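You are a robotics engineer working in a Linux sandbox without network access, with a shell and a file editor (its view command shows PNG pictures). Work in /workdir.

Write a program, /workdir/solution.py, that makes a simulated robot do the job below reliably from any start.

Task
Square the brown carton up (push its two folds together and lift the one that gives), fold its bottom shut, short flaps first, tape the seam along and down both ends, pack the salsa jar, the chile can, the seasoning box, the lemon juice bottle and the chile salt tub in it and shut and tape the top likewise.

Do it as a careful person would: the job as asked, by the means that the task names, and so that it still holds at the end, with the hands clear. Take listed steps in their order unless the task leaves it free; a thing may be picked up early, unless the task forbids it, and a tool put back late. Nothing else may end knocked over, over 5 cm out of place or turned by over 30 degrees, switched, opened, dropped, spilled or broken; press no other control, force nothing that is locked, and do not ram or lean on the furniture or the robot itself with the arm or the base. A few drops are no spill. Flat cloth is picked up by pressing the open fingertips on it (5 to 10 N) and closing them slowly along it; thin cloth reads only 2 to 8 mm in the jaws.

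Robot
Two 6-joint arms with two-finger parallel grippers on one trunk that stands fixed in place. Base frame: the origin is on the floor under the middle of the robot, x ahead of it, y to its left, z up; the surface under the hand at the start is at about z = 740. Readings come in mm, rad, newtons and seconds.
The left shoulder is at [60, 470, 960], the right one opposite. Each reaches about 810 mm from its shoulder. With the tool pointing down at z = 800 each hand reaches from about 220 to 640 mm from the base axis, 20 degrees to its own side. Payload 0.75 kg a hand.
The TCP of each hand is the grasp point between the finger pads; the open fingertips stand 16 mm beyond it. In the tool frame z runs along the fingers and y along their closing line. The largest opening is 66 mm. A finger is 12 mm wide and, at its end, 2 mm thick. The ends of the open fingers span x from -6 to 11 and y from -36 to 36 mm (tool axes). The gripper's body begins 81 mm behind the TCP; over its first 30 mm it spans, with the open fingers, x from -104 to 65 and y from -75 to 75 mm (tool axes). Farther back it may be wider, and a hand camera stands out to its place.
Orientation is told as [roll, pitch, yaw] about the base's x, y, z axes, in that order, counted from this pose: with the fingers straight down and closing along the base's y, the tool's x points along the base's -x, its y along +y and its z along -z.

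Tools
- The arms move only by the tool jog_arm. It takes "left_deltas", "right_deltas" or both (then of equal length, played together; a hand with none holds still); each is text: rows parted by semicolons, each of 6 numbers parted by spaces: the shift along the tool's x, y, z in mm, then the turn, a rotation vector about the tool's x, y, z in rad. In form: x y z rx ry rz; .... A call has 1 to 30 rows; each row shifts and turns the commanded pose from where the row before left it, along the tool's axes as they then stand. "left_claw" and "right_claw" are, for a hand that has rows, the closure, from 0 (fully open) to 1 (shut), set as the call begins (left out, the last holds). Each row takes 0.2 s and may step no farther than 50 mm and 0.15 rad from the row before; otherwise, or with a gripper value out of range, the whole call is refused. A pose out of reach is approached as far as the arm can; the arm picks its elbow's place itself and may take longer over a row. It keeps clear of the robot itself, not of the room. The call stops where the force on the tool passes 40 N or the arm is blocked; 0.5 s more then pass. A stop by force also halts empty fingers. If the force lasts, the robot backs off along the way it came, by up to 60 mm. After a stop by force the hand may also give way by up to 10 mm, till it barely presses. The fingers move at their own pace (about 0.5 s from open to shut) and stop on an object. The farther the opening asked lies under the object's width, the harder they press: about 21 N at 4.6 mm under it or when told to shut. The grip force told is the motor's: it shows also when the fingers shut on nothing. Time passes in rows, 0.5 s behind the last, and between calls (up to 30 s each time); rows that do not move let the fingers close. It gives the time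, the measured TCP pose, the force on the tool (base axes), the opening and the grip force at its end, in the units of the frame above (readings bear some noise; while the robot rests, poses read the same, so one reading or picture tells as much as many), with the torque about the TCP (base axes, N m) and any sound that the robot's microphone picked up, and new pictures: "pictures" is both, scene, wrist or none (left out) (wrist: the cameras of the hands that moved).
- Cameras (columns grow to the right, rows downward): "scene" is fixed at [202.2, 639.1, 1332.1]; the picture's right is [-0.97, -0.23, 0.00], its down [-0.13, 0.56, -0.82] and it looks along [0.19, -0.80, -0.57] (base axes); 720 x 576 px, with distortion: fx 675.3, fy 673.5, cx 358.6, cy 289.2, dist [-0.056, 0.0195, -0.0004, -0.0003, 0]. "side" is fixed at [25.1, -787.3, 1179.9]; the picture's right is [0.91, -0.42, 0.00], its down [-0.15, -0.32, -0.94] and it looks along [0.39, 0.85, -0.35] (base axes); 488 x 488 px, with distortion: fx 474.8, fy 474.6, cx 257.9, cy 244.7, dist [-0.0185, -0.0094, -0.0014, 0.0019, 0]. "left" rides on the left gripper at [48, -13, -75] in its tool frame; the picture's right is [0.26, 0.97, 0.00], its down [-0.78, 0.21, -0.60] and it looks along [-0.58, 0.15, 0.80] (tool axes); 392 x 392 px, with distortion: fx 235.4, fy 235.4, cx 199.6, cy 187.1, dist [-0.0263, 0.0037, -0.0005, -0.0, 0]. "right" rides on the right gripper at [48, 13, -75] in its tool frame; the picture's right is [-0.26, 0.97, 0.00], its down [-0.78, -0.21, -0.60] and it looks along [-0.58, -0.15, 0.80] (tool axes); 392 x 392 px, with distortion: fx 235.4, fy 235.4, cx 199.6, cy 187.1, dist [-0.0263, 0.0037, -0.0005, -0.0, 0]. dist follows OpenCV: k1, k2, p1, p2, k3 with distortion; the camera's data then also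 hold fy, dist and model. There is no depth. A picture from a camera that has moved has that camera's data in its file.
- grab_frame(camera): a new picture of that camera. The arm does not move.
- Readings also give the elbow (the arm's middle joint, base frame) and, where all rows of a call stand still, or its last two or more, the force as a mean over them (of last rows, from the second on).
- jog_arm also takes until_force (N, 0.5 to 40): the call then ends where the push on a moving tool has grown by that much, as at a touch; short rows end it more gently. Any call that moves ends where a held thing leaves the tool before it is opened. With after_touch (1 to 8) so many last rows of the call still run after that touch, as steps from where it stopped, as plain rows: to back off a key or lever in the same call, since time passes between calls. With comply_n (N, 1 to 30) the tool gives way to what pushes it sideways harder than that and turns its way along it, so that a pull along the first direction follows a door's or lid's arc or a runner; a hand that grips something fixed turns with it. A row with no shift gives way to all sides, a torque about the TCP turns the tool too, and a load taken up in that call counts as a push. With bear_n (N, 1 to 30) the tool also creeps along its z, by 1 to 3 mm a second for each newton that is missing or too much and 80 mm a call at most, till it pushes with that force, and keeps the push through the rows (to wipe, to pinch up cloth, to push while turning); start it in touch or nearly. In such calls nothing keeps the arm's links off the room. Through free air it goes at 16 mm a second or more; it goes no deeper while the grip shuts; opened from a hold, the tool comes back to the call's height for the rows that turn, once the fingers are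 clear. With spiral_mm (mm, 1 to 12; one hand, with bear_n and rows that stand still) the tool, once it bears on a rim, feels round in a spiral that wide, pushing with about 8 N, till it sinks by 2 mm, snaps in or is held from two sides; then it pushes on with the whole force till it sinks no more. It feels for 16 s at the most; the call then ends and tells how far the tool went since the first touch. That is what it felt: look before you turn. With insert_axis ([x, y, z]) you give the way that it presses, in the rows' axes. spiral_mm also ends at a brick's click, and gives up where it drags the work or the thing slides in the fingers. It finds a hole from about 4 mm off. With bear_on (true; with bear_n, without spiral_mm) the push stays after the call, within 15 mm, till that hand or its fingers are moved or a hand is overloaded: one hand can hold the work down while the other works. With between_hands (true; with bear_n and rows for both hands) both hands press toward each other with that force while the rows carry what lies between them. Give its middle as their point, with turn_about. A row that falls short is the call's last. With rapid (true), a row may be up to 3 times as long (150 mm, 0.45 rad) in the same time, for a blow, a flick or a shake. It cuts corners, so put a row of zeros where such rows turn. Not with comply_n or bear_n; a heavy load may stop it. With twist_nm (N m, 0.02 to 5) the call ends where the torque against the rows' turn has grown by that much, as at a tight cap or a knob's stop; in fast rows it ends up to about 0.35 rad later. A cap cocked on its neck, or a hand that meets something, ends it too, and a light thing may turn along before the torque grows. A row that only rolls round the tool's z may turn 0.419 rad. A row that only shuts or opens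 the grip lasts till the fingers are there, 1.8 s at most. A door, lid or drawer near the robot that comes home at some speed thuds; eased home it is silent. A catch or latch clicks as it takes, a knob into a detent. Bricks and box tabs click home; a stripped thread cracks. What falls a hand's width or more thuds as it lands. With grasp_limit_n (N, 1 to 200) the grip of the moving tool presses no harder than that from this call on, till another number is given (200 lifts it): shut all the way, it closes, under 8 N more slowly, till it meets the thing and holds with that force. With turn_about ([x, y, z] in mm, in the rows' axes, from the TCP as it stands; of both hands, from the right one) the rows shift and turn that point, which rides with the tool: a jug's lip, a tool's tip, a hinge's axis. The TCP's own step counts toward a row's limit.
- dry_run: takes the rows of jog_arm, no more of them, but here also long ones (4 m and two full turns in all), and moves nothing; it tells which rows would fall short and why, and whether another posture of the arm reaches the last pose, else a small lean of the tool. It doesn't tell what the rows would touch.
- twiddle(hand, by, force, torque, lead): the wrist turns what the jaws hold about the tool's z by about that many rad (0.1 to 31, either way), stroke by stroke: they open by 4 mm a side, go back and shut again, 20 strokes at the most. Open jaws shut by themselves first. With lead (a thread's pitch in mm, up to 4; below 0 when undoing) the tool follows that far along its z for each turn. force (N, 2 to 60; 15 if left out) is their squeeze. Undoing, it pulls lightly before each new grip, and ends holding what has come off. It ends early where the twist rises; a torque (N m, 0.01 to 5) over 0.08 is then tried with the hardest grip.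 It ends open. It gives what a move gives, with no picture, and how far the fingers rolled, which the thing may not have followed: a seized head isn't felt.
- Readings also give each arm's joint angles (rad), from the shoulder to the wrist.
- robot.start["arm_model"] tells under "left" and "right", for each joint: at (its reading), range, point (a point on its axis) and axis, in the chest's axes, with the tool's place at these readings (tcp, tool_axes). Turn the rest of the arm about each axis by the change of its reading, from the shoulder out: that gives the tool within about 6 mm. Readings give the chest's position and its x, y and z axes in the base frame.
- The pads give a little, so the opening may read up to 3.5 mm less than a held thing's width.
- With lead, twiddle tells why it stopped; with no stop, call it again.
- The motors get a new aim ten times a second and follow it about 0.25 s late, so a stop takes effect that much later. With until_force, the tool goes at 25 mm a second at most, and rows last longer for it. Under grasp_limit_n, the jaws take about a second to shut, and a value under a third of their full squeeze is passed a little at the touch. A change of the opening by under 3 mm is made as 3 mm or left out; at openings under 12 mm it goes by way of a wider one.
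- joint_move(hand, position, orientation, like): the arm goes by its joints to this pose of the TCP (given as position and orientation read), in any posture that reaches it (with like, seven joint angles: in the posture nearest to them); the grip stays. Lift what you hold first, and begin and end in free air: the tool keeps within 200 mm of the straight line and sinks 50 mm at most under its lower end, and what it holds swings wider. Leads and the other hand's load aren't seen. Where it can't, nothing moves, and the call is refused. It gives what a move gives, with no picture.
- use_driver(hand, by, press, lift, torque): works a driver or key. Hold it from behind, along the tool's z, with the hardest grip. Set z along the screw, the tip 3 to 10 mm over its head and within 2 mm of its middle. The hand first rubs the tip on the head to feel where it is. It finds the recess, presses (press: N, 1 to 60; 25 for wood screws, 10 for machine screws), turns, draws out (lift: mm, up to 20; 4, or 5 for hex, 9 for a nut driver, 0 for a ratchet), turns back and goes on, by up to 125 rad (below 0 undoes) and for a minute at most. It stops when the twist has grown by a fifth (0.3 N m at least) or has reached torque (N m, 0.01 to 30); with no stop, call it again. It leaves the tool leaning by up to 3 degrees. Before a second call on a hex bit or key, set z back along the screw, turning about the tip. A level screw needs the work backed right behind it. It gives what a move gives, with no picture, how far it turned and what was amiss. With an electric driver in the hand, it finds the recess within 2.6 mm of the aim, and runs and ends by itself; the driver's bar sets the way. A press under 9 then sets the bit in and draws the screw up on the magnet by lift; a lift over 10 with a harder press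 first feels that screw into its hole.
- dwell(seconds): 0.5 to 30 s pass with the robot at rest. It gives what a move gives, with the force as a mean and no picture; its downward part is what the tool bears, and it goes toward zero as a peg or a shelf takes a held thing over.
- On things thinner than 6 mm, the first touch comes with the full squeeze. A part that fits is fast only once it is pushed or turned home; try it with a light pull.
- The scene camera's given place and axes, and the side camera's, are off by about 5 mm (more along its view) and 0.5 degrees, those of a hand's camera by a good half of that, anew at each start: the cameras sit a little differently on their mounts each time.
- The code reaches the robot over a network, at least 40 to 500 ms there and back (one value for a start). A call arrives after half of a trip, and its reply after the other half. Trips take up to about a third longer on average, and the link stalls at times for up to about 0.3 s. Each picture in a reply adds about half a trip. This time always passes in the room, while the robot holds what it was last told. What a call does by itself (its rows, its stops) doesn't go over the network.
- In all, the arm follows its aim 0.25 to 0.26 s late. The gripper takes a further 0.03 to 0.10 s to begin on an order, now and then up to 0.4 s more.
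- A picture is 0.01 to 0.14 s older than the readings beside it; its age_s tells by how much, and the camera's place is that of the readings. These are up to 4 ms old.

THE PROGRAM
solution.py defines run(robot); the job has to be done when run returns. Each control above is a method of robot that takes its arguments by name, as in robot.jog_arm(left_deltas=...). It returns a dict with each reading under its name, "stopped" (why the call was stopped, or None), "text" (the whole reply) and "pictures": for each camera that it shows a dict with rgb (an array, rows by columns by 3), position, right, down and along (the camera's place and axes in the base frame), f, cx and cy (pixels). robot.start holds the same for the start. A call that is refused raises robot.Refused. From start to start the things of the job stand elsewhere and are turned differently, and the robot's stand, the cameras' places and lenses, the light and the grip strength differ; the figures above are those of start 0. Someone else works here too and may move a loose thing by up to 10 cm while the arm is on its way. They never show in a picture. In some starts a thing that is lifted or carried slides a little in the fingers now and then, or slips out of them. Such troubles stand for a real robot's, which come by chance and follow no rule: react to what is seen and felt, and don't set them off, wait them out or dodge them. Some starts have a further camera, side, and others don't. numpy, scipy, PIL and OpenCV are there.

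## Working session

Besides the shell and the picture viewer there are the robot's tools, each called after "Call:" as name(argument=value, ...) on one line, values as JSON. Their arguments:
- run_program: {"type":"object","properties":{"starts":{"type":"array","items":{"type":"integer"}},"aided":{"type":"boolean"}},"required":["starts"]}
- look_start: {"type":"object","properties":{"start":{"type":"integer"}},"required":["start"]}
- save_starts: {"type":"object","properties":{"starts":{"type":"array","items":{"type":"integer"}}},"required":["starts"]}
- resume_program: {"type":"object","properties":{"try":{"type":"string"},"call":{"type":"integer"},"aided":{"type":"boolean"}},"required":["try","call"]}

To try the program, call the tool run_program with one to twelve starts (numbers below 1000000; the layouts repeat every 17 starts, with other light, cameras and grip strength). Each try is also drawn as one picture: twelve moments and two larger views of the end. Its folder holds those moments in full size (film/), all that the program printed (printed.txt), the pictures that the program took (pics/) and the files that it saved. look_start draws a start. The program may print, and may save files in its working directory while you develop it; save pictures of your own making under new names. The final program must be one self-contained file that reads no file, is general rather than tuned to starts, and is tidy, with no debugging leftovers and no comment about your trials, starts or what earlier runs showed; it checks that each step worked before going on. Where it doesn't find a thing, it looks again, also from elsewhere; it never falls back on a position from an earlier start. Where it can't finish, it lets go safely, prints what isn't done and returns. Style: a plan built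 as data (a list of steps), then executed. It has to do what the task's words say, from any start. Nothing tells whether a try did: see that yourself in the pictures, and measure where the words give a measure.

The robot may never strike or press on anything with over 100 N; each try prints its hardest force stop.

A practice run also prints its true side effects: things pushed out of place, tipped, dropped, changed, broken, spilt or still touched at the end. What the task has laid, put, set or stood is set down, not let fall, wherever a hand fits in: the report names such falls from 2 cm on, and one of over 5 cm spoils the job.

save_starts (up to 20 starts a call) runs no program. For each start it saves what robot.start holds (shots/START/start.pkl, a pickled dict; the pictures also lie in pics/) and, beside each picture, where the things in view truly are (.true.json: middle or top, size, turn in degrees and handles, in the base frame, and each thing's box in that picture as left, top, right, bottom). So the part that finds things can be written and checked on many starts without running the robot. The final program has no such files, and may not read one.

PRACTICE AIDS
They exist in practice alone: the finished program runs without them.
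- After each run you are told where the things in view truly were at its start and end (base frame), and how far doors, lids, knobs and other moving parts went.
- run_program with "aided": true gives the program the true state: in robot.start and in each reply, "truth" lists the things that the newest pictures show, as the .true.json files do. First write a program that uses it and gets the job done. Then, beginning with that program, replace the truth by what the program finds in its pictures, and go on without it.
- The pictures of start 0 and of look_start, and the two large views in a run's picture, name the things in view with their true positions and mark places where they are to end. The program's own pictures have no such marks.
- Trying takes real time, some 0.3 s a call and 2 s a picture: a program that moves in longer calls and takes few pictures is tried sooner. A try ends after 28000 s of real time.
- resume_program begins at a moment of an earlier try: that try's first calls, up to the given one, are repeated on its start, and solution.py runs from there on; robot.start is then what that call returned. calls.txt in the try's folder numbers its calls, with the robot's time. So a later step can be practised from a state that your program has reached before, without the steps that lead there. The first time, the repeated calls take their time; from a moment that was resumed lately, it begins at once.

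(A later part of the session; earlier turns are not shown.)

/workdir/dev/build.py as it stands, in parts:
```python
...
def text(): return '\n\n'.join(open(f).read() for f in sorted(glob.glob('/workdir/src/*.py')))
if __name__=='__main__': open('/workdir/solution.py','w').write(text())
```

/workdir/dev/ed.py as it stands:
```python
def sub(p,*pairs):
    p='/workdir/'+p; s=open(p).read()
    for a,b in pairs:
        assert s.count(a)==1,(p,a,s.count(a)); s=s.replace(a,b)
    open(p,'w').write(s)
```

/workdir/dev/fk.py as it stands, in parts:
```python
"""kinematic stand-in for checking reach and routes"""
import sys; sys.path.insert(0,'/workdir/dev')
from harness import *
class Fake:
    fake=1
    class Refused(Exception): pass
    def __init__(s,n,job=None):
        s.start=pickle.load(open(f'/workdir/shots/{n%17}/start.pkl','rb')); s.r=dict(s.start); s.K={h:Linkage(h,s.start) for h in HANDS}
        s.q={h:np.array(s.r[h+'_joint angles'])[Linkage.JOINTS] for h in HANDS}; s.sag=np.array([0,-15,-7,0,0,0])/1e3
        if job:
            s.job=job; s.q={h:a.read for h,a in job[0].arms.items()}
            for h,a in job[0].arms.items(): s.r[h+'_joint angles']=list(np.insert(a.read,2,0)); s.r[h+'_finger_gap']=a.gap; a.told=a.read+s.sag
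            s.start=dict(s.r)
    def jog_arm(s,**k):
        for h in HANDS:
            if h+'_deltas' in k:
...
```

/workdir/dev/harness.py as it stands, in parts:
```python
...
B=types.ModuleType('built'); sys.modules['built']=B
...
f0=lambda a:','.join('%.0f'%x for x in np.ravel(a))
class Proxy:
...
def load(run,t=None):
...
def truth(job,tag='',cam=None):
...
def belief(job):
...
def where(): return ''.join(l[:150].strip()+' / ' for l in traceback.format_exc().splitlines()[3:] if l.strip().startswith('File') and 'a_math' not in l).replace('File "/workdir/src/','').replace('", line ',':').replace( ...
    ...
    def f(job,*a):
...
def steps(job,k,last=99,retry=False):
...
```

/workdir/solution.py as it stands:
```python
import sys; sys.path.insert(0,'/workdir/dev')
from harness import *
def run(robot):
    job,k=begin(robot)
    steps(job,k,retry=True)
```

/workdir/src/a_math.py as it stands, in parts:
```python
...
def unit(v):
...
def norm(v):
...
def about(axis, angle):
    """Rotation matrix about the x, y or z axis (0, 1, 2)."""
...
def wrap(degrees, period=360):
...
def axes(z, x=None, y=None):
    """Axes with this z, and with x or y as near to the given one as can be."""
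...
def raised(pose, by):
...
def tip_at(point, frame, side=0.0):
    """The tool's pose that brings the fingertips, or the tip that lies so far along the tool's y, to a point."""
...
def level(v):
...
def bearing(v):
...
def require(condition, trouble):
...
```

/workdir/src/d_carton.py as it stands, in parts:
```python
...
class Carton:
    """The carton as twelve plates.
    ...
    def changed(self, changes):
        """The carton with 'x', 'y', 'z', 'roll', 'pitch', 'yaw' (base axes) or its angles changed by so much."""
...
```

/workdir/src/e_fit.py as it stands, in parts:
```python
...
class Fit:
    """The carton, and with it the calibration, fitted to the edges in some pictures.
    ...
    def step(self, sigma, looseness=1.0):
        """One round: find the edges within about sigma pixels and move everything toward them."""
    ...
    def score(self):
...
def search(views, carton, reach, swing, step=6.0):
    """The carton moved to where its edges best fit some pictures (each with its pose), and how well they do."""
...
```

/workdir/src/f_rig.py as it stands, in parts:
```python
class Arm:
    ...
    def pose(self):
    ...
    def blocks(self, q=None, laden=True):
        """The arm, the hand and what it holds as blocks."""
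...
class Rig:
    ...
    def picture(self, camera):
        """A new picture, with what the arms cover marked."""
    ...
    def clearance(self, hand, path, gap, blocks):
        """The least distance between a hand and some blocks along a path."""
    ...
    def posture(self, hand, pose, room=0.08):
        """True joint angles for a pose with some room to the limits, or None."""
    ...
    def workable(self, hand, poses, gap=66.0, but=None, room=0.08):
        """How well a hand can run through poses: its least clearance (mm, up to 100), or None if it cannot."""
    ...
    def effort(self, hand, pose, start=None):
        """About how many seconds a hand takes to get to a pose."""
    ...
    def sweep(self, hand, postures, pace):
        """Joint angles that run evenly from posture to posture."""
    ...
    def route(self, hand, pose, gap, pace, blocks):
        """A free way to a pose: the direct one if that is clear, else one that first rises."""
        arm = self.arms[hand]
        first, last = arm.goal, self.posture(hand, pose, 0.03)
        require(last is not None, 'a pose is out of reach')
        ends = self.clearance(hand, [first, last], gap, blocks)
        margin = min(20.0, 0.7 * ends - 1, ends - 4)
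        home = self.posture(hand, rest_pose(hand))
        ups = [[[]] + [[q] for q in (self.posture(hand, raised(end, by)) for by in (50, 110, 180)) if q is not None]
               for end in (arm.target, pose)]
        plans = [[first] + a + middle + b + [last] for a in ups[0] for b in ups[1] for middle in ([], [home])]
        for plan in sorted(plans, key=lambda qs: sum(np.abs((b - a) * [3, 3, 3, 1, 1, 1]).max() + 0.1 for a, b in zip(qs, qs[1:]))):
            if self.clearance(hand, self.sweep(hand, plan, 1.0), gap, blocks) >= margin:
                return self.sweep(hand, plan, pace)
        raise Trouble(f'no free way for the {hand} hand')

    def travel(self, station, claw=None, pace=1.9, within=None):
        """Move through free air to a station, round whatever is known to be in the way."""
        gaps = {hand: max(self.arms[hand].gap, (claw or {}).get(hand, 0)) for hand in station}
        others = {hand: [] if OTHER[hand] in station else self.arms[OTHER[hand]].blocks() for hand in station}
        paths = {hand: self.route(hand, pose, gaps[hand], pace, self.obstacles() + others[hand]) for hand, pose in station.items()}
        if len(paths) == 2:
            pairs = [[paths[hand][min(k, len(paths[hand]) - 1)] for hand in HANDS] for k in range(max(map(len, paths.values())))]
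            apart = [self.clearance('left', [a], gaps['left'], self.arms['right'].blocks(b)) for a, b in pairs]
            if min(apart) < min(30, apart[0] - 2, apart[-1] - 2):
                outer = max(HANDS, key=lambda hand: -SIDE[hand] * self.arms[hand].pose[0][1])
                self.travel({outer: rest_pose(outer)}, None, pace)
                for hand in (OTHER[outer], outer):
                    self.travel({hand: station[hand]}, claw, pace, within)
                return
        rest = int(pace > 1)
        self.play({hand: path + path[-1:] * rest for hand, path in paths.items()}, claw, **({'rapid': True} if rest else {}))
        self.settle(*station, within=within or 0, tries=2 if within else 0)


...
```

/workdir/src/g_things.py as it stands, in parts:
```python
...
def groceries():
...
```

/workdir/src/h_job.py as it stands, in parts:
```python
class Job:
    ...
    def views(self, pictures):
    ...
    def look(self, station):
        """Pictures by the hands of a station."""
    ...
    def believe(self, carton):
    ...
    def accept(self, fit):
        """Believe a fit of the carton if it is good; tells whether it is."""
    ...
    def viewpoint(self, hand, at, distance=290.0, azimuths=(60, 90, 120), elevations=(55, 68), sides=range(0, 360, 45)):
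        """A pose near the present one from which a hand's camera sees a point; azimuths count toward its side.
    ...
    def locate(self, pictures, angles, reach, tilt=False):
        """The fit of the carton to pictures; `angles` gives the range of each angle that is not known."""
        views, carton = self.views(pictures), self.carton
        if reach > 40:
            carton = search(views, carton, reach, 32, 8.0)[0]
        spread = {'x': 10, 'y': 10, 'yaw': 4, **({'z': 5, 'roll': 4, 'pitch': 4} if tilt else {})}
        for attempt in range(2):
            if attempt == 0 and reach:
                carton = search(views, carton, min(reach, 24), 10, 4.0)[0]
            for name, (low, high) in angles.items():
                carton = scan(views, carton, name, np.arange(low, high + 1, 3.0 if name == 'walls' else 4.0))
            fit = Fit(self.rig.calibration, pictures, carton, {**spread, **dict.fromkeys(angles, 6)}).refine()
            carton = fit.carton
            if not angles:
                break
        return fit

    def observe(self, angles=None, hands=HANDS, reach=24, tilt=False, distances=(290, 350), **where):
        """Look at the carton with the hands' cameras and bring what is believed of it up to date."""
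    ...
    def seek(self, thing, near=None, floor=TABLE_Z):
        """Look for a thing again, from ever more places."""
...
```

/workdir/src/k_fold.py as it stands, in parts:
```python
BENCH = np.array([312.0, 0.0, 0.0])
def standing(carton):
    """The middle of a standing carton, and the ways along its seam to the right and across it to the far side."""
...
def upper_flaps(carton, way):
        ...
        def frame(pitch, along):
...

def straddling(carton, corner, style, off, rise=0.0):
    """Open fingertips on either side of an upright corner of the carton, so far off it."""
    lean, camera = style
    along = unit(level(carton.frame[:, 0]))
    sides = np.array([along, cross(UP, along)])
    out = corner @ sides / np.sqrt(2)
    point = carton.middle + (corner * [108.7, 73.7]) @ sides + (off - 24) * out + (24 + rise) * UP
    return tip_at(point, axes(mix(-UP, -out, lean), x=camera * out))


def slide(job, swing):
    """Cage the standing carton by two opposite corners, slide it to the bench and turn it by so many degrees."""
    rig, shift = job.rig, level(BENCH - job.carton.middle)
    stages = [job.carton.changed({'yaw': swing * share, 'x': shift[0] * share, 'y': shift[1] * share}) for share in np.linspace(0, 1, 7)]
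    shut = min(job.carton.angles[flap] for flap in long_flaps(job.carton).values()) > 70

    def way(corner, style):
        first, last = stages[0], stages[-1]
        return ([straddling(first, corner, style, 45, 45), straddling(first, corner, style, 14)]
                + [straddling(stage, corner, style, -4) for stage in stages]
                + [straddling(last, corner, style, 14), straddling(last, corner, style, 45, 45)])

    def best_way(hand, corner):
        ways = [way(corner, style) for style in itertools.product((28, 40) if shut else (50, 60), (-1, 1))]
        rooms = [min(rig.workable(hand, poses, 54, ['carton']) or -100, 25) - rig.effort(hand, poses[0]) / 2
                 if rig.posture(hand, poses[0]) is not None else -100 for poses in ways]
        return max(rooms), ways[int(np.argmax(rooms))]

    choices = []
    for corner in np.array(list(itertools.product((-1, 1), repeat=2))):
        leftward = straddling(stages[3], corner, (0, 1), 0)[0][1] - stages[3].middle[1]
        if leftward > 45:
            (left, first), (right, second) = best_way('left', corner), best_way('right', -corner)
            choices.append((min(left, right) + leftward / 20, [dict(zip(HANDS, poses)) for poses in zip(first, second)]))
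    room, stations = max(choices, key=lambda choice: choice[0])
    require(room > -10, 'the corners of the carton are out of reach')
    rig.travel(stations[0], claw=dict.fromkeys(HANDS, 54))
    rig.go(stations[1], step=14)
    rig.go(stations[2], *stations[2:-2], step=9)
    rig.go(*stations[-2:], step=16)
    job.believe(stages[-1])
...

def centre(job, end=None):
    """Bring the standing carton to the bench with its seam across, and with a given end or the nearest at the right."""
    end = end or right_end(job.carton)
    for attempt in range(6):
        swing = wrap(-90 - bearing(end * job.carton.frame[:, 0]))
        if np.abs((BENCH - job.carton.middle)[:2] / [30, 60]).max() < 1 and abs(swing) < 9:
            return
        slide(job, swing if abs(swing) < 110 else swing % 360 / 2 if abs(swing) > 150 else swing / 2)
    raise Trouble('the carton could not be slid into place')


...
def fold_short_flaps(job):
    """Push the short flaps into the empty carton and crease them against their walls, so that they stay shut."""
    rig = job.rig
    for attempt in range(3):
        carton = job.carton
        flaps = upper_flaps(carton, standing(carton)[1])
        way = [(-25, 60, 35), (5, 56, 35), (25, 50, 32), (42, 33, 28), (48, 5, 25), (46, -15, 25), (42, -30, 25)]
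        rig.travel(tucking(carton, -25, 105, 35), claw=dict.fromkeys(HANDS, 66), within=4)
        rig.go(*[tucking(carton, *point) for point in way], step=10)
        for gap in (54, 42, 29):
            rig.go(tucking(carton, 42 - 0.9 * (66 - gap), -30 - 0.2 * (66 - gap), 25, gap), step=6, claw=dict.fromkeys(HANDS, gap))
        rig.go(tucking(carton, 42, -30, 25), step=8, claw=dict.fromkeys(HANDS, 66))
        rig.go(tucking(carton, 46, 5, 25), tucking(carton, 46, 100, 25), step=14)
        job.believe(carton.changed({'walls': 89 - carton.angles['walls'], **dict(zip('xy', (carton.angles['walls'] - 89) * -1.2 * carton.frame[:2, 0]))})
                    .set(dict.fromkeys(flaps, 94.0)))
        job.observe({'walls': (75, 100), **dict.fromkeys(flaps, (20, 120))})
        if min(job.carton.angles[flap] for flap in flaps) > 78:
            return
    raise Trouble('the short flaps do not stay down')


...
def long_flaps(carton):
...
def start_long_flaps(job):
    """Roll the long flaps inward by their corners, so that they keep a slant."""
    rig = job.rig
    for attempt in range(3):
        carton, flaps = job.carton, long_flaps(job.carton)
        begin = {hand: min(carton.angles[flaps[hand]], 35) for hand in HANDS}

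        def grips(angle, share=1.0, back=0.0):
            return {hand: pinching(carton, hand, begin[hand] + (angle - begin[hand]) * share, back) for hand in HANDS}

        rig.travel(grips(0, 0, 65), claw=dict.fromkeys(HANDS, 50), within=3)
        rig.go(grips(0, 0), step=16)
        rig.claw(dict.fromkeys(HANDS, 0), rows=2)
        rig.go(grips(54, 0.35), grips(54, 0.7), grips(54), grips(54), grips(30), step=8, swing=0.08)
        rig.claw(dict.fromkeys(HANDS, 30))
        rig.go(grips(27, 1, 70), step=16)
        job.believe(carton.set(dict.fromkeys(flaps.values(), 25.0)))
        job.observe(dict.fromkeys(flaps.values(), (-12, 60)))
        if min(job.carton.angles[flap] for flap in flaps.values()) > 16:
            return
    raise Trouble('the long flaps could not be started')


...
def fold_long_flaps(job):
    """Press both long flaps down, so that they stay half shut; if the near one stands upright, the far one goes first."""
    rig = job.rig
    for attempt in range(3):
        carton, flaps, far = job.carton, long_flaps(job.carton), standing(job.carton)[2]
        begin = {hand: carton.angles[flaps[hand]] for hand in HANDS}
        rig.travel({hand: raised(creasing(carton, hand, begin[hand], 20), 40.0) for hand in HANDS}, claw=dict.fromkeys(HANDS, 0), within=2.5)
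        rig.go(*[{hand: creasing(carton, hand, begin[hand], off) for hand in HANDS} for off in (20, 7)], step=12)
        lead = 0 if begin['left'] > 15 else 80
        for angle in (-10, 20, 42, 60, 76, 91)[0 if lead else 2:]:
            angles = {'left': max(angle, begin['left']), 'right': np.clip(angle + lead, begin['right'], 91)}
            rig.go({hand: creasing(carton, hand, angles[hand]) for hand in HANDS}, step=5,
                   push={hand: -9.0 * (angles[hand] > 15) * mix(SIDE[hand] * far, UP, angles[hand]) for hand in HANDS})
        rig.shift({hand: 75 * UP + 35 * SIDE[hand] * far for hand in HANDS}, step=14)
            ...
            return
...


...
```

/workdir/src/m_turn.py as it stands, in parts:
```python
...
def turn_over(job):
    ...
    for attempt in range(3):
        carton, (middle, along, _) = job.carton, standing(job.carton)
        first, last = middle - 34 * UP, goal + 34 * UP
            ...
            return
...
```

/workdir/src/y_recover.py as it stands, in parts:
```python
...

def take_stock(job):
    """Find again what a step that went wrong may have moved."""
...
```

View /tmp/m.png

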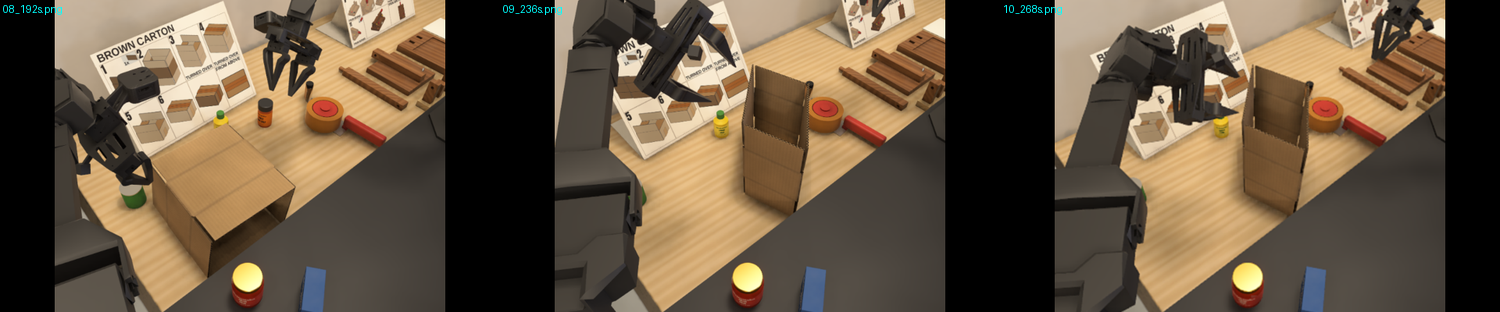

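```bash
cd /workdir && sed -n 1,75p src/d_carton.py
```

```text
CARD = 3.7
LONG, SHORT = 210.0, 140.0
WALLS = ('front', 'right', 'back', 'left')
FLAPS = [f'{wall} {end}' for end in ('bottom', 'top') for wall in WALLS]
LEDGE_PLATE = (LEDGE.middle[None], LEDGE.frame[None], LEDGE.half[None])


class Carton:
    """The carton as twelve plates.

    Its own axes: x along the front wall to the right, y toward the top flaps, z from the front wall to the back.
    Its origin is the middle of the tube. Angles are in degrees: 'walls' is 90 when squared, a flap 90 when shut.
    """

    def __init__(self, middle, frame, angles):
        self.middle, self.frame, self.angles = np.array(middle, float), frame, {**dict.fromkeys(FLAPS, 0.0), **angles}

    def changed(self, changes):
        """The carton with 'x', 'y', 'z', 'roll', 'pitch', 'yaw' (base axes) or its angles changed by so much."""
        angles = {name: angle + changes.get(name, 0.0) for name, angle in self.angles.items()}
        x, _, z = self.frame.T
        shear = (mix(x, z, angles['walls']) - mix(x, z, self.angles['walls'])) * SHORT / 2
        shift, swing = ([changes.get(name, 0.0) for name in names] for names in ('xyz', ('roll', 'pitch', 'yaw')))
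        return Carton(self.middle + shift + shear, turn(rad(swing)) @ self.frame, angles)

    def set(self, angles):
        return self.changed({name: angle - self.angles[name] for name, angle in angles.items()})

    def blocks(self):
        return [Block(middle, half, frame) for middle, frame, half in zip(*self.plates())]

    def plates(self):
        """Middles, axes (along the hinge, away from it, outward) and half sizes of walls and flaps."""
        x, y, z = self.frame.T
        slant = mix(x, z, self.angles['walls'])
        middles, frames, halves = [], [], []
        for along, length, offset in ((x, LONG, -slant * SHORT / 2), (slant, SHORT, x * LONG / 2),
                                      (-x, LONG, slant * SHORT / 2), (-slant, SHORT, -x * LONG / 2)):
            out = -cross(along, y)
            middles.append(self.middle + offset + out * CARD / 2)
            frames.append(np.column_stack([along, y, out]))
            halves.append((length / 2, 53.0 if length == LONG else 49.0, CARD / 2))
        for k, name in enumerate(FLAPS):
            along, _, out = frames[k % 4].T
            way = y if k >= 4 else -y
            angle = self.angles[name]
            away = mix(way, -out, angle)
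            middles.append(middles[k % 4] + way * halves[k % 4][1] + away * 35.5)
            frames.append(np.column_stack([along, away, mix(out, way, angle)]))
            halves.append((halves[k % 4][0] - 3.0, 35.0, CARD / 2))
        return np.array(middles), np.array(frames), np.array(halves)


def flat_carton(middle, yaw):
    along = heading(yaw)
    height = TABLE_Z + CARD + SHORT / 2 * np.sin(rad(2.0))
    return Carton(level(middle) + height * UP, axes(UP, x=along), {'walls': 2.0})


def hidden(points, eye, plates, shrink=0.4):
    """Which points lie behind a plate, seen from the eye."""
    middles, frames, halves = plates
    start = np.einsum('pij,pni->pnj', frames, points[None] - middles[:, None])
    ray = np.einsum('pij,pi->pj', frames, eye - middles)[:, None] - start
    ray[np.abs(ray) < 1e-9] = 1e-9
    half = (halves - shrink)[:, None]
    a, b = (-half - start) / ray, (half - start) / ray
    enter, leave = np.minimum(a, b).max(-1), np.maximum(a, b).min(-1)
    return ((enter < leave) & (leave > 0) & (enter < 1)).any(0)


class Outline:
    """Points on the edges of the carton that one picture shows."""

    def __init__(self, picture, pose, plates, spacing=9.0, whole=False):
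```

```bash
cd /workdir && cat > /tmp/e.py <<'EOF'
s=open('/workdir/src/k_fold.py').read()
a,b=s.index('def straddling('),s.index('def centre(')
s=s[:a]+'''def straddling(carton, corner, style, off, rise=0.0):
    """Open fingertips on either side of an upright corner of the carton, so far off it."""
    lean, camera = style
    along, back = (unit(level(carton.frame[:, k])) for k in (0, 2))
    sides = corner[:, None] * [along, mix(along, back, carton.angles['walls'])]
    out, depth = unit(sides[0] + sides[1]), 27 * norm(sides[0] + sides[1]) / norm(sides[0] - sides[1])
    point = carton.middle + [LONG / 2, SHORT / 2] @ sides + (off + 8 - depth) * out + (24 + rise) * UP
    return tip_at(point, axes(mix(-UP, -out, lean), x=camera * out))


def cage(job, swing, walls, corners):
    """Cage the standing carton by two opposite corners and lead it to the bench, turning it and bending its walls."""
    rig, carton = job.rig, job.carton
    stages = [Carton(carton.middle + share * level(BENCH - carton.middle), about(2, rad(swing * share)) @ carton.frame,
                     {**carton.angles, 'walls': angle}) for share, angle in zip(np.linspace(0, 1, len(walls)), walls)]
    first, last = stages[0], stages[-1]
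    shut = min(carton.angles[flap] for flap in long_flaps(carton).values()) > 70

    def way(corner, style):
        return ([straddling(first, corner, style, 45, 45), straddling(first, corner, style, 14)]
                + [straddling(stage, corner, style, -4) for stage in stages]
                + [straddling(last, corner, style, 14), straddling(last, corner, style, 45, 45)])

    def best_way(hand, corner):
        ways = [way(corner, style) for style in itertools.product((28, 40) if shut else (50, 60), (-1, 1))]
        rooms = [min(rig.workable(hand, poses, 54, ['carton']) or -100, 25) - rig.effort(hand, poses[0]) / 2
                 if rig.posture(hand, poses[0]) is not None else -100 for poses in ways]
        return max(rooms), ways[int(np.argmax(rooms))]

    choices = [(-100, None)]
    for corner in np.array(corners):
        leftward = np.mean([straddling(stage, corner, (0, 1), 0)[0][1] - stage.middle[1] for stage in stages])
        if leftward > 40:
            (left, lefts), (right, rights) = best_way('left', corner), best_way('right', -corner)
            choices.append((min(left, right) + leftward / 20, [dict(zip(HANDS, poses)) for poses in zip(lefts, rights)]))
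    room, stations = max(choices, key=lambda choice: choice[0])
    require(room > -10, 'the corners of the carton are out of reach')
    rig.travel(stations[0], claw=dict.fromkeys(HANDS, 54))
    rig.go(stations[1], step=14)
    rig.go(stations[2], *stations[2:-2], step=9)
    rig.go(*stations[-2:], step=16)
    job.believe(last)


def slide(job, swing):
    cage(job, swing, [job.carton.angles['walls']] * 7, list(itertools.product((-1, 1), repeat=2)))
    job.observe()


def true_up(job, peak=135):
    """Squeeze the sharp corners of the standing carton together until it rests square."""
    begin = job.carton.angles['walls']
    swing = wrap(-90 - bearing(job.carton.frame[:, 0]), 180)
    cage(job, swing, [begin, begin + 10, 100, 120, peak, peak, peak, 120, 100, 86], [(1, 1), (-1, -1)])
    job.observe({'walls': (60, 104)})


'''+s[b:]
open('/workdir/src/k_fold.py','w').write(s)
open('/workdir/solution.py','w').write('''import sys; sys.path.insert(0,'/workdir/dev')
from harness import *
def run(robot):
    job,k=begin(robot); rig=job.rig
    go=B.Rig.go; job.watch=HANDS
    def g(s,*a,**kw):
        if len(a)<8: return go(s,*a,**kw)
        go(s,*a[:7],**kw); truth(job,'  peak','scene'); go(s,*a[7:],**kw); truth(job,'  end','scene')
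    B.Rig.go=g
    for peak in (120,135,148):
        B.true_up(job,peak); truth(job,str(peak),'scene'); belief(job)
    B.Rig.go=go; job.watch=()
    steps(job,k,10)
''')
EOF
python3 /tmp/e.py; cat > /tmp/r.py <<'EOF'
exec(open('/workdir/dev/fk.py').read())
for run,t in (('108_start3',198),('108_start2',212),('104_start0',259),('104_start1',214)):
    J=load(run,t); job=J[0]; P=Proxy(Fake(0,J)); job.rig.robot=P; job.observe=lambda *a,**k:None
    try: B.true_up(job,148); print(run,'ok',P.last['time_s'])
    except Exception: print(where())
EOF
timeout 200 python3 /tmp/r.py
```

```text
k_fold:110, in true_up / k_fold:94, in cage / f_rig:263, in travel / f_rig:257, in route / 
k_fold:110, in true_up / k_fold:94, in cage / f_rig:263, in travel / f_rig:257, in route / 
k_fold:110, in true_up / k_fold:94, in cage / f_rig:263, in travel / f_rig:257, in route / 
k_fold:110, in true_up / k_fold:94, in cage / f_rig:263, in travel / f_rig:257, in route / 
```

```bash
cd /workdir && cat > /tmp/r.py <<'EOF'
exec(open('/workdir/dev/fk.py').read())
J=load('108_start3',198); job=J[0]; P=Proxy(Fake(0,J)); job.rig.robot=P; job.observe=lambda *a,**k:None; rig=job.rig
rt=B.Rig.route
def r(s,hand,pose,gap,pace,blocks):
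    q=s.posture(hand,pose,.03); print(hand,f0(pose[0]),pose[1][:,2],pose[1][:,0],q,s.arms[hand].goal,{n:round(s.clearance(hand,[q],gap,b)) for n,b in s.things.items()}); return rt(s,hand,pose,gap,pace,blocks)
B.Rig.route=r
try: B.true_up(job,148)
except Exception as e: print(e)
EOF
timeout 200 python3 /tmp/r.py
```

```text
left 221,112,943 [ 0.5 -0.6 -0.6] [-0.4  0.5 -0.8] [ 1.3 -0.1  2.4 -1.5  0.3  1.7] [0.6 0.  1.6 0.7 1.4 0.5] {'ledge': 100, 'table': 100, 'unknown': 100, 'carton': 30, 'tape gun': 100, 'chile can': 100, 'lemon juice bottle': 100, 'chile salt tub': 100, 'salsa jar': 65, 'seasoning box': 94}
no free way for the left hand
```

```bash
cd /workdir && cat >> /tmp/r.py <<'EOF'
def r(s,hand,pose,gap,pace,blocks):
    q=s.posture(hand,pose,.03); a=s.arms[hand]
    for by in (0,50,110,180):
        u=s.posture(hand,raised(pose,by)); print(by,u)
        if u is not None:
            for pl in ([a.goal,u],[u,q]):
                path=s.sweep(hand,pl,1.0); print({n:round(c) for n,b in s.things.items() if (c:=s.clearance(hand,path,gap,b))<25})
    return rt(s,hand,pose,gap,pace,blocks)
B.Rig.route=r
try: B.true_up(job,148)
except Exception as e: print(e)
EOF
timeout 200 python3 /tmp/r.py; cat src/b_kin.py | sed -n 20,75p
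```

```text
left 221,112,943 [ 0.5 -0.6 -0.6] [-0.4  0.5 -0.8] [ 1.3 -0.1  2.4 -1.5  0.3  1.7] [0.6 0.  1.6 0.7 1.4 0.5] {'ledge': 100, 'table': 100, 'unknown': 100, 'carton': 30, 'tape gun': 100, 'chile can': 100, 'lemon juice bottle': 100, 'chile salt tub': 100, 'salsa jar': 65, 'seasoning box': 94}
no free way for the left hand
0 [ 1.3 -0.1  2.4 -1.5  0.3  1.7]
{'carton': -2}
{}
50 [ 1.3 -0.3  2.3 -0.9  0.3  1.1]
{'carton': 4}
{}
110 [ 1.3 -0.3  2.2 -0.5  0.5  0.7]
{}
{'carton': 15}
180 [ 1.3 -0.4  2.  -0.4  0.7  0.5]
{}
{'carton': 8}
no free way for the left hand
        wrist = elbow + fore[:, 0] * self.FORE
        tool = fore @ about(0, self.side * q[3]) @ about(1, q[4]) @ about(0, self.side * q[5]) @ self.FLANGE
        return elbow, wrist, wrist + tool[:, 2] * self.HAND, tool

    def pose(self, q):
        return self.links(q)[2:]

    def postures(self, pose):
        """The joint angles that give a pose, whatever the limits: none, or one for each way of the wrist."""
        w = pose[0] - self.HAND * pose[1][:, 2] - self.shoulder
        span, upper = norm(w), norm(self.UPPER)
        if not 120 < span < upper + self.FORE - 0.5:
            return []
        slope = np.arctan2(np.hypot(w[0], w[1]), w[2])
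        first = slope - np.arccos((upper ** 2 + span ** 2 - self.FORE ** 2) / (2 * upper * span))
        second = slope + np.arccos((self.FORE ** 2 + span ** 2 - upper ** 2) / (2 * self.FORE * span))
        waist, lift = np.arctan2(w[1], w[0]), first - np.arctan2(self.UPPER[0], self.UPPER[2])
        m = (about(2, waist) @ about(1, second - np.pi / 2)).T @ pose[1] @ self.FLANGE.T
        return [np.array([self.side * waist, lift, second - lift, self.side * np.arctan2(s * m[1, 0], -s * m[2, 0]),
                          s * np.arccos(np.clip(m[0, 0], -1, 1)), self.side * np.arctan2(s * m[0, 1], s * m[0, 2])])
                for s in (1, -1)]

    def nearest(self, pose, q):
        """The joint angles for a pose that lie nearest to q, or None."""
        found = [q + wrap(other - q, 2 * np.pi) for other in self.postures(pose)]
        return min(found, key=lambda other: np.abs(other - q).sum()) if found else None

    def room(self, q):
        """How far (rad) a posture is from the limits, the stretched elbow and the straight wrist."""
        return min((q - self.limits[:, 0]).min(), (self.limits[:, 1] - q).min(), abs(q[4]), q[2] - 0.2)

    def posture(self, pose):
        """The joint angles for a pose with the wrist bent the usual way, or None."""
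        found = self.postures(pose)
        return found[0] if found else None

    def jacobian(self, q, point):
        """How a point given in the tool's axes moves with each joint (mm per rad)."""
        places = [place + frame @ point for place, frame in map(self.pose, [q, *(q + np.eye(6) * 1e-5)])]
        return (np.array(places[1:]) - places[0]).T / 1e-5


def finger_points(gap, side, backs=(0, 60, 85), across=(-1, 1)):
    """Points that span one finger, in the tool's axes."""
    return np.array([(x * min(6 + 0.38 * back, 28), side * (gap / 2 + y), 16 - back) for back in backs for x in across
                     for y in (0.1 * min(back, 60), 2 + 0.42 * min(back, 60))])


PALM = {hand: [Block((0, 0, -80.5), (22, 75, 11.5)), Block((54.5, 13 * SIDE[hand], -77.5), (10.5, 10, 11.5)),
               Block((-67, 0, -109), (45, 33, 20)), Block((0, 0, -161), (35, 32, 69))] for hand in HANDS}
PALM_POINTS = {hand: np.vstack([block.skin(16) for block in PALM[hand]]) for hand in HANDS}


def hand_points(hand, gap):
    """Points all over a hand, in the tool's axes."""
    return np.vstack([finger_points(gap, side, range(0, 85, 7), (-1, 0, 1)) for side in (-1, 1)] + [PALM_POINTS[hand]])
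```

```bash
cd /workdir && cat > /tmp/e.py <<'EOF'
s=open('/workdir/src/f_rig.py').read()
a,b=s.index('        ups = [[[]]'),s.index('    def travel(')
s=s[:a]+'''        rises = [[q for q in (self.posture(hand, raised(end, by)) for by in (50, 110, 180)) if q is not None] for end in (arm.target, pose)]
        ups = [[[]] + [[q] for q in rise] + [rise] for rise in rises]
        plans = [[first] + a + middle + b[::-1] + [last] for a in ups[0] for b in ups[1] for middle in ([], [home])]
        best = (-np.inf, None)
        for plan in sorted(plans, key=lambda qs: sum(np.abs((b - a) * [3, 3, 3, 1, 1, 1]).max() + 0.1 for a, b in zip(qs, qs[1:]))):
            best = max(best, (self.clearance(hand, self.sweep(hand, plan, 1.0), gap, blocks), plan), key=lambda one: one[0])
            if best[0] >= margin:
                break
        require(best[0] >= min(margin, 7), f'no free way for the {hand} hand')
        return self.sweep(hand, best[1], pace)

'''+s[b:]
open('/workdir/src/f_rig.py','w').write(s)
EOF
python3 /tmp/e.py; cat > /tmp/r.py <<'EOF'
exec(open('/workdir/dev/fk.py').read())
for run,t in (('108_start3',198),('108_start2',212),('104_start0',259),('104_start1',214)):
    J=load(run,t); job=J[0]; P=Proxy(Fake(0,J)); job.rig.robot=P; job.observe=lambda *a,**k:None
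    try: B.true_up(job,148); print(run,'ok',P.last['time_s'])
    except Exception: print(where())
EOF
timeout 200 python3 /tmp/r.py
```

```text
108_start3 ok 13.200000000000001
108_start2 ok 12.8
104_start0 ok 13.000000000000002
104_start1 ok 12.8
```

Call:
resume_program(try="108_start3", call=133, aided=true)

```text
start 3: the program crashed; ended at 233 s after 22 calls; force stops 0; side effects: kit salsa is still touched; kit mix is still touched; picture: runs/109_start3/film.png
truly, at the start (base frame, mm): brown carton middle [404.0, 55.0, 742.0], turned -89.0 degrees; salsa jar middle [427.0, 267.0, 778.0], turned -60.0 degrees; brown carton inside top [357.0, 54.0, 813.0], turned -89.0 degrees; chile can middle [629.0, 299.0, 770.0], turned -127.0 degrees; seasoning box middle [587.0, 184.0, 779.0], turned -15.0 degrees; lemon juice bottle middle [598.0, 68.0, 782.0], turned 70.0 degrees; chile salt tub middle [601.0, -116.0, 781.0], turned -91.0 degrees; brown carton back bottom flap middle [317.0, -87.0, 751.0], turned to 0.0 degrees (shut 90.0, open 0.0); brown carton right bottom flap middle [322.0, -122.0, 744.0], turned to -0.0 degrees (shut 90.0, open 0.0); brown carton back wall middle [406.0, -85.0, 751.0], turned to 178.0 degrees (shut 90.0, open 0.0); brown carton front bottom flap middle [315.0, 53.0, 742.0], turned to 0.0 degrees (shut 90.0, open 0.0); brown carton right wall middle [407.0, -121.0, 744.0], turned to 2.0 degrees (shut 90.0, open 0.0); brown carton left bottom flap middle [318.0, 88.0, 748.0], turned to 0.0 degrees (shut 90.0, open 0.0); brown carton left wall middle [403.0, 90.0, 748.0], turned to 2.0 degrees (shut 90.0, open 0.0); brown carton back top flap middle [495.0, -84.0, 751.0], turned to 0.0 degrees (shut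 90.0, open 0.0); red tape gun middle [406.0, -283.0, 769.0], turned 5.0 degrees
truly, at the end (base frame, mm): brown carton middle [241.0, 11.0, 864.0], turned -102.0 degrees; salsa jar middle [112.0, 260.0, 871.0], turned -90.0 degrees; brown carton inside top [311.0, -4.0, 911.0], turned -102.0 degrees; chile can middle [629.0, 299.0, 770.0], turned -127.0 degrees; seasoning box middle [19.0, 192.0, 872.0], turned 44.0 degrees; lemon juice bottle middle [598.0, 68.0, 782.0], turned 70.0 degrees; chile salt tub middle [601.0, -116.0, 781.0], turned -91.0 degrees; brown carton left bottom flap middle [333.0, 101.0, 949.0], turned to 0.0 degrees (shut 90.0, open 0.0); brown carton right bottom flap middle [288.0, -108.0, 949.0], turned to -0.0 degrees (shut 90.0, open 0.0); brown carton back bottom flap middle [381.0, -18.0, 953.0], turned to -0.6 degrees (shut 90.0, open 0.0); brown carton front bottom flap middle [241.0, 11.0, 953.0], turned to 0.3 degrees (shut 90.0, open 0.0); brown carton left wall middle [333.0, 101.0, 864.0], turned to 90.2 degrees (shut 90.0, open 0.0); brown carton right wall middle [289.0, -108.0, 864.0], turned to 90.2 degrees (shut 90.0, open 0.0); brown carton back wall middle [381.0, -18.0, 864.0], turned to 89.8 degrees (shut 90.0, open 0.0); brown carton left top flap middle [333.0, 101.0, 779.0], turned to 0.2 degrees (shut 90.0, open 0.0); brown carton right top flap middle [288.0, -108.0, 779.0], turned to 0.0 degrees (shut 90.0, open 0.0)
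truly, parts that move: brown carton back bottom flap turns from 90 (shut) to 0 (open) degrees: 0 at the start, -15.7 to 0.4 on the way, -0.6 at the end; brown carton right bottom flap turns from 90 (shut) to 0 (open) degrees: -0 at the start, -0 to -0 on the way, -0 at the end; brown carton back wall turns from 90 (shut) to 0 (open) degrees: 178 at the start, 45 to 178 on the way, 89.8 at the end; brown carton front bottom flap turns from 90 (shut) to 0 (open) degrees: 0 at the start, 0 to 0.3 on the way, 0.3 at the end; brown carton right wall turns from 90 (shut) to 0 (open) degrees: 2 at the start, 2 to 135 on the way, 90.2 at the end; brown carton left bottom flap turns from 90 (shut) to 0 (open) degrees: 0 at the start, 0 to 0 on the way, 0 at the end; brown carton left wall turns from 90 (shut) to 0 (open) degrees: 2 at the start, 2 to 135 on the way, 90.2 at the end; brown carton back top flap turns from 90 (shut) to 0 (open) degrees: 0 at the start, 0 to 0.8 on the way, 0.8 at the end
state 108_start3/job_00198.7.npy 0.0
  peak t=208 C 244,-44,864 y-98 t90 a=122 |l tip 261,49,882 d-3,-1,5 F1,-9,-5 g54 |r tip 358,-79,886 d2,-1,2 F-13,-10,0 g55
  end t=210 C 243,3,864 y-99 t90 a=96 |l tip 261,92,883 d-2,-0,5 F2,-10,-4 g54 |r tip 363,-91,882 d2,-1,6 F15,8,-5 g55
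120 t=215 C 243,12,864 y-97 t90 a=89
   b 242,11,864 y-96 a=89 
  peak t=225 C 247,-28,864 y-108 t90 a=127 |l tip 272,55,886 d1,1,2 F-2,10,1 g54 |r tip 357,-63,886 d-4,9,2 F-15,-11,1 g54
  end t=227 C 242,4,864 y-107 t90 a=101 |l tip 259,89,886 d-0,2,2 F2,-10,-5 g54 |r tip 363,-95,883 d1,4,4 F14,8,-5 g54
135 t=233 C 241,11,864 y-102 t90 a=90
   b 239,11,864 y-101 a=90 
Traceback (most recent call last):
  File "solution.py", line 11, in run
    B.true_up(job,peak); truth(job,str(peak),'scene'); belief(job)
    ~~~~~~~~~^^^^^^^^^^
  File "/workdir/src/k_fold.py", line 110, in true_up
    cage(job, swing, [begin, begin + 10, 100, 120, peak, peak, peak, 120, 100, 86], [(1, 1), (-1, -1)])
    ~~~~^^^^^^^^^^^^^^^^^^^^^^^^^^^^^^^^^^^^^^^^^^^^^^^^^^^^^^^^^^^^^^^^^^^^^^^^^^^^^^^^^^^^^^^^^^^^^^^
  File "/workdir/src/k_fold.py", line 93, in cage
    require(room > -10, 'the corners of the carton are out of reach')
    ~~~~~~~^^^^^^^^^^^^^^^^^^^^^^^^^^^^^^^^^^^^^^^^^^^^^^^^^^^^^^^^^^
  File "/workdir/src/a_math.py", line 119, in require
    raise Trouble(trouble)
built.Trouble: the corners of the carton are out of reach
```

```bash
cd /workdir
grep -n "tilt" src/h_job.py src/[j-z]*.py | cut -c1-140; grep -n "^def search" -A32 src/d_carton.py; cat src/n_pack.py
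```

```text
src/h_job.py:50:    def locate(self, pictures, angles, reach, tilt=False):
src/h_job.py:55:        spread = {'x': 10, 'y': 10, 'yaw': 4, **({'z': 5, 'roll': 4, 'pitch': 4} if tilt else {})}
src/h_job.py:67:    def observe(self, angles=None, hands=HANDS, reach=24, tilt=False, distances=(290, 350), **where):
src/h_job.py:73:            fit = self.locate(pictures, angles, reach, tilt)
FLOOR_Z = TABLE_Z + 2 * CARD
SLOTS = {'salsa jar': (45, 38, 'chile can'), 'chile can': (45, 39, 'salsa jar'), 'seasoning box': (0, -24, 'seasoning box'),
         'lemon juice bottle': (58, -39, 'chile salt tub'), 'chile salt tub': (56, -39, 'lemon juice bottle')}


def spread_flaps(job):
    """Bend the short top flaps outward, so that a hand fits between them."""
    rig, shut = job.rig, dict.fromkeys(HANDS, 0)
    for attempt in range(3):
        carton = job.carton
        flaps = upper_flaps(carton, standing(carton)[1])
        way = [(30, 52), (0, 55), (-28, 47), (-48, 26), (-56, 2), (-52, -16), (-58, 20), (-45, 100)]
        rig.travel(tucking(carton, 30, 100, 25, 0), claw=shut, within=4)
        rig.go(*[tucking(carton, *point, 25, 0) for point in way], step=11)
        job.believe(carton.set(dict.fromkeys(flaps, -50.0)))
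        job.observe(dict.fromkeys(flaps, (-80, 8)))
        if max(job.carton.angles[flap] for flap in flaps) < -36:
            return
    raise Trouble('the top flaps do not stay spread')


def slot(job, thing):
    """Where a thing is to stand in the carton, and its yaw. Of two that share a row, each takes its own side."""
    (middle, along, far), (at, across, partner) = standing(job.carton), SLOTS[thing.name]
    other = job.groceries[partner].foot
    side = np.sign((middle if other[2] == FLOOR_Z else thing.foot) @ along - other @ along)
    return level(middle + side * at * along + across * far) + FLOOR_Z * UP, bearing(far)


def entering(job, hand, pose, foot):
    """The way of a hand in over the end of the carton and down to the pose that sets a thing on its foot."""
    middle, along, far = standing(job.carton)
    inward = far * ((middle - foot) @ far)
    return [raised(pose, level(middle - foot) + 95 * SIDE[hand] * along - 0.5 * inward + 165 * UP),
            raised(pose, 0.1 * inward + 100 * UP), pose]


def best_entry(job, hand, thing, foot, poses):
    """Of some poses that set a thing in the carton: the merit, the room around the hand and the index of the best."""
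    rig, found = job.rig, [(-99.0, -99.0, 0)]
    blocks = [Block(block.middle + 15 * block.frame[:, 2], block.half + 15 * UP, block.frame) for block in job.carton.blocks()]
    blocks += [other.blocks()[0] for other in job.groceries.values() if other.foot[2] == FLOOR_Z and other is not thing]
    points = hand_points(hand, thing.grip + 8)
    for k, pose in enumerate(poses):
        q = rig.posture(hand, pose, 0.15)
        room = -99 if q is None else min(block.distance(pose[0] + points @ pose[1].T).min() for block in blocks)
        if room > -4 and rig.workable(hand, entering(job, hand, pose, foot), room=0.1):
            found.append((min(room, 14) - 1.5 * abs(q[5] - q[0]), room, k))
    return max(found)


def packing_grasp(job, thing):
    """The hand and pose that take a thing so that it can be set in its slot, or None."""
    (foot, yaw), found = slot(job, thing), []
    for hand, lean in itertools.product(HANDS, (21, 24, 27, 29, 32)):
        merit, room, _ = best_entry(job, hand, thing, foot, grasps(thing, foot, yaw, [lean]))
        option = best_grasp(job, thing, [hand], [lean], [(0,)]) if room > -4 else None
        if option and option[2] > 4:
            found.append((merit + min(option[2], 10), *option[:2]))
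    return max(found, key=lambda one: one[0])[1:] if found else None


def packed(job, hand, thing):
    """Whether a thing that was just set down shows in the carton or, failing that, nowhere outside it."""
    foot, pictures = thing.foot, []
    for elevation in (80, 68):
        pictures += job.look({hand: job.viewpoint(hand, foot + 60 * UP, 240, (60, 90, 120, 150), (elevation,))})
        if thing.find(job.views(pictures), FLOOR_Z, near=foot, enough=0.3) and norm(thing.foot - foot) < 40:
            job.note(thing)
            return True
        thing.foot = foot
    job.rest(hand)
    pictures += [job.rig.picture(camera) for camera in job.rig.fixed_cameras]
    if thing.find(job.views(pictures), taken=[Block(job.carton.middle, (120, 60, 85), job.carton.frame)], enough=0.5):
        job.note(thing)
    return thing.foot[2] == FLOOR_Z


def pack(job, name):
    """Set a grocery upright in its slot in the carton."""
    rig, thing = job.rig, job.groceries[name]
    for attempt in range(6):
        if thing.foot[2] == FLOOR_Z:
            return
        centre(job)
        if packing_grasp(job, thing) is None:
            park(job, thing)
            continue
        hand = pick(job, thing, lambda: packing_grasp(job, thing))
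        if not lifts(job, hand, thing):
            continue
        foot, yaw = slot(job, thing)
        swings = range(0, 360, 180 if thing.period else 10)
        best = best_entry(job, hand, thing, foot, [carried_to(thing, foot, yaw + swing) for swing in swings])[2]
        watcher = OTHER[hand]
        rig.travel({watcher: job.viewpoint(watcher, job.carton.middle, 330)}, claw={watcher: 66})
        rig.travel({hand: entering(job, hand, carried_to(thing, foot, yaw + swings[best]), foot)[0]}, pace=0.85)
        if not holds(job, hand, thing):
            continue
        job.observe(hands=[watcher], distances=(330, 380))
        foot, yaw = slot(job, thing)
        way = entering(job, hand, carried_to(thing, foot, yaw + swings[best]), foot)
        rig.go(*[{hand: pose} for pose in way[:2]], step=22)
        rig.settle(hand, within=1.5)
        put(job, hand, thing, foot, yaw + swings[best], thing.grip + 8, way[1])
        job.rest(watcher)
        if packed(job, hand, thing):
            return
    raise Trouble(f'the {name} could not be packed')
```

```bash
cd /workdir && grep -n "^def search" -A30 src/e_fit.py; cat > /tmp/e.py <<'EOF'
exec(open('/workdir/dev/ed.py').read())
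sub('src/h_job.py',
('def locate(self, pictures, angles, reach, tilt=False):','def locate(self, pictures, angles, reach, guess=None):'),
('views, carton = self.views(pictures), self.carton\n','views, carton = self.views(pictures), guess or self.carton\n'),
('search(views, carton, reach, 32, 8.0)[0]','search(views, carton, reach, 56, 8.0)[0]'),
("""        spread = {'x': 10, 'y': 10, 'yaw': 4, **({'z': 5, 'roll': 4, 'pitch': 4} if tilt else {})}\n""",''),
("{**spread, **dict.fromkeys(angles, 6)}","{'x': 10, 'y': 10, 'yaw': 4, **dict.fromkeys(angles, 6)}"),
('reach=24, tilt=False, distances','reach=24, distances'),('angles, reach, tilt)','angles, reach)'))
s=open('src/k_fold.py').read()
a,b=s.index('def true_up('),s.index('def centre(')
s=s[:a]+'''def true_up(job):
    """Squeeze the sharp corners of the standing carton together until it rests square."""
    for peak in (118, 126, 132, None):
        begin = job.carton.angles['walls']
        if begin > 84:
            return
        require(peak, 'the standing carton does not stay square')
        swing = wrap(-85 - bearing(job.carton.frame[:, 0]), 180)
        if abs(swing) > 20:
            slide(job, swing)
            swing = wrap(-85 - bearing(job.carton.frame[:, 0]), 180)
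        cage(job, swing, [begin, begin + 10, 100, 112, peak, peak, peak, 112, 100, 86], [(1, 1), (-1, -1)])
        job.observe({'walls': (60, 104)})


'''+s[b:]
open('src/k_fold.py','w').write(s)
sub('src/k_fold.py',
("""        carton = job.carton
        flaps = upper_flaps(carton, standing(carton)[1])
        way = [(-25""","""        true_up(job)
        centre(job)
        carton = job.carton
        flaps = upper_flaps(carton, standing(carton)[1])
        way = [(-25"""),
("""        job.believe(carton.changed({'walls': 89 - carton.angles['walls'], **dict(zip('xy', (carton.angles['walls'] - 89) * -1.2 * carton.frame[:2, 0]))})
                    .set(dict.fromkeys(flaps, 94.0)))
        job.observe({'walls': (75, 100), **dict.fromkeys(flaps, (20, 120))})""","""        job.believe(carton.set({'walls': 89.0, **dict.fromkeys(flaps, 90.0)}))
        job.observe({'walls': (66, 100), **dict.fromkeys(flaps, (0, 120))})"""),
("""        carton, flaps = job.carton, long_flaps(job.carton)
        begin = {hand: min(""","""        centre(job)
        carton, flaps = job.carton, long_flaps(job.carton)
        begin = {hand: min("""),
("""        carton, flaps, far = job.carton, long""","""        centre(job)
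        carton, flaps, far = job.carton, long"""),
("/ [30, 60]).max() < 1 and abs(swing) < 9:","/ [22, 50]).max() < 1 and abs(swing) < 8:"))
sub('src/m_turn.py',("        carton, (middle, along, _) = job","        centre(job)\n        carton, (middle, along, _) = job"))
sub('src/n_pack.py',("        carton = job.carton\n        flaps = upper","        centre(job)\n        carton = job.carton\n        flaps = upper"))
s=open('src/y_recover.py').read()
s=s[:s.index('def take_stock')]+'''def loose_angles(carton):
    """The angles of the carton that can change by mishap, with their ranges."""
    if abs(carton.frame[2, 1]) < 0.5:
        return {'walls': (2, 100)}
    _, along, far = standing(carton)
    if min(carton.angles[flap] for flap in upper_flaps(carton, far)) > 80:
        return {}
    walls = {'walls': (54, 104)} if carton.frame[2, 1] < 0 else {}
    return {**walls, **dict.fromkeys(upper_flaps(carton, far), (-28, 80)), **dict.fromkeys(upper_flaps(carton, along), (-60, 100))}


def take_stock(job, before):
    """Find again what a step that went wrong may have moved; the carton may still be as it was before the step."""
    if job.site is None:
        return
    for thing in [job.gun, *job.groceries.values()]:
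        if thing.name not in job.rig.things:
            job.seek(thing, thing.foot, thing.foot[2])
    job.rig.things['carton'] += before.blocks()
    pictures = [job.rig.picture(camera) for camera in job.rig.fixed_cameras]
    pictures += job.look({hand: job.viewpoint(hand, job.carton.middle, 340) for hand in HANDS})
    fits = [job.locate(pictures, loose_angles(guess), 130, guess) for guess in (before, job.carton)]
    require(job.accept(max(fits, key=Fit.score)), 'the carton was not found again')
'''
open('src/y_recover.py','w').write(s)
sub('src/z_plan.py',("    for attempt in range(3):\n        try:","    before = job.carton\n    for attempt in range(3):\n        try:"),('take_stock(job)','take_stock(job, before)'))
EOF
python3 /tmp/e.py; cat > /tmp/r.py <<'EOF'
exec(open('/workdir/dev/fk.py').read())
job,k,T=load('108_start2',212); before=job.carton; job,k,T=load('108_start2')
S=pickle.load(open(sorted(glob.glob('/workdir/runs/108_start2/seen_*'))[-1],'rb')); pics=[p for p in S if 250<p.time<255]; print([p.camera for p in pics])
for g in (before,job.carton):
    t=time.time(); f=job.locate(pics,B.loose_angles(g),130,g); print('%.2f %.0fs'%(f.score(),time.time()-t)); j=type('J',(),{'carton':f.carton}); belief(j)
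EOF
timeout 250 python3 /tmp/r.py
```

```text
134:def search_scores(picture, pose, carton, xs, ys, yaws):
135-    """How well the carton's edges fit a picture when it is shifted and turned: sums and counts, by yaw, x and y."""
136-    plates = carton.plates()
137-    outline = Outline(picture, pose, plates, 22.0, whole=True)
138-    reach = 0.6 * (xs[1] - xs[0]) * picture.focal[0] / norm(carton.middle - pose[0])
139-    maps, local = picture.edge_maps(int(np.clip(round(reach), 1, 6))), outline.points(plates) - carton.middle
140-    shifts = np.array([(x, y, 0) for x in xs for y in ys], np.float32)[:, None]
141-    sums, counts = [], []
142-    for yaw in yaws:
143-        points, along = (v @ about(2, rad(yaw)).T for v in (local, outline.along))
144-        points = points + carton.middle
145-        tangent = picture.project(points + along, pose)[0] - picture.project(points, pose)[0]
146-        way = np.rint(np.arctan2(tangent[:, 1], tangent[:, 0]) * 8 / np.pi).astype(int) % 8
147-        pixels, depth = picture.project(points + shifts, pose)
148-        seen, at = picture.shows(pixels, depth), np.clip(pixels + 0.5, 0, picture.size - 1).astype(int)
149-        sums.append((maps[way, at[..., 1], at[..., 0]] * seen).sum(1))
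150-        counts.append(seen.sum(1))
151-    return (np.array(v).reshape(len(yaws), len(xs), len(ys)) for v in (sums, counts))
152-
153-
154:def search(views, carton, reach, swing, step=6.0):
155-    """The carton moved to where its edges best fit some pictures (each with its pose), and how well they do."""
156-    xs, ys = (np.arange(-r, r + 0.1, step) for r in np.broadcast_to(reach, 2))
157-    yaws = np.arange(-swing, swing + 0.1, step / 2)
158-    sums, counts = np.sum([list(search_scores(*view, carton, xs, ys, yaws)) for view in views], axis=0)
159-    scores = sums / (counts + 25)
160-    k, i, j = np.unravel_index(scores.argmax(), scores.shape)
161-    return carton.changed({'x': xs[i], 'y': ys[j], 'yaw': yaws[k]}), float(scores.max())
162-
163-
164-def scan(views, carton, name, angles):
165-    """The carton with one of its angles set to the value whose edges best fit some pictures."""
166-    def fit(angle):
167-        plates, total = carton.set({name: angle}).plates(), 0.0
168-        for view in views:
169-            outline = Outline(*view, plates, 14.0)
170-            if len(outline.pixels):
171-                moving = outline.index == 4 + FLAPS.index(name) if name in FLAPS else True
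172-                total += ((outline.response(2)[0].max(1) - 0.45) * moving).sum()
173-        return total
174-    return carton.set({name: max(angles, key=fit)})
['left', 'right', 'scene', 'side']
0.40 5s
   b 289,-61,864 y-46 a=76 BB=4 LB=-7 RB=12
0.66 5s
   b 274,-42,864 y-46 a=65 
```

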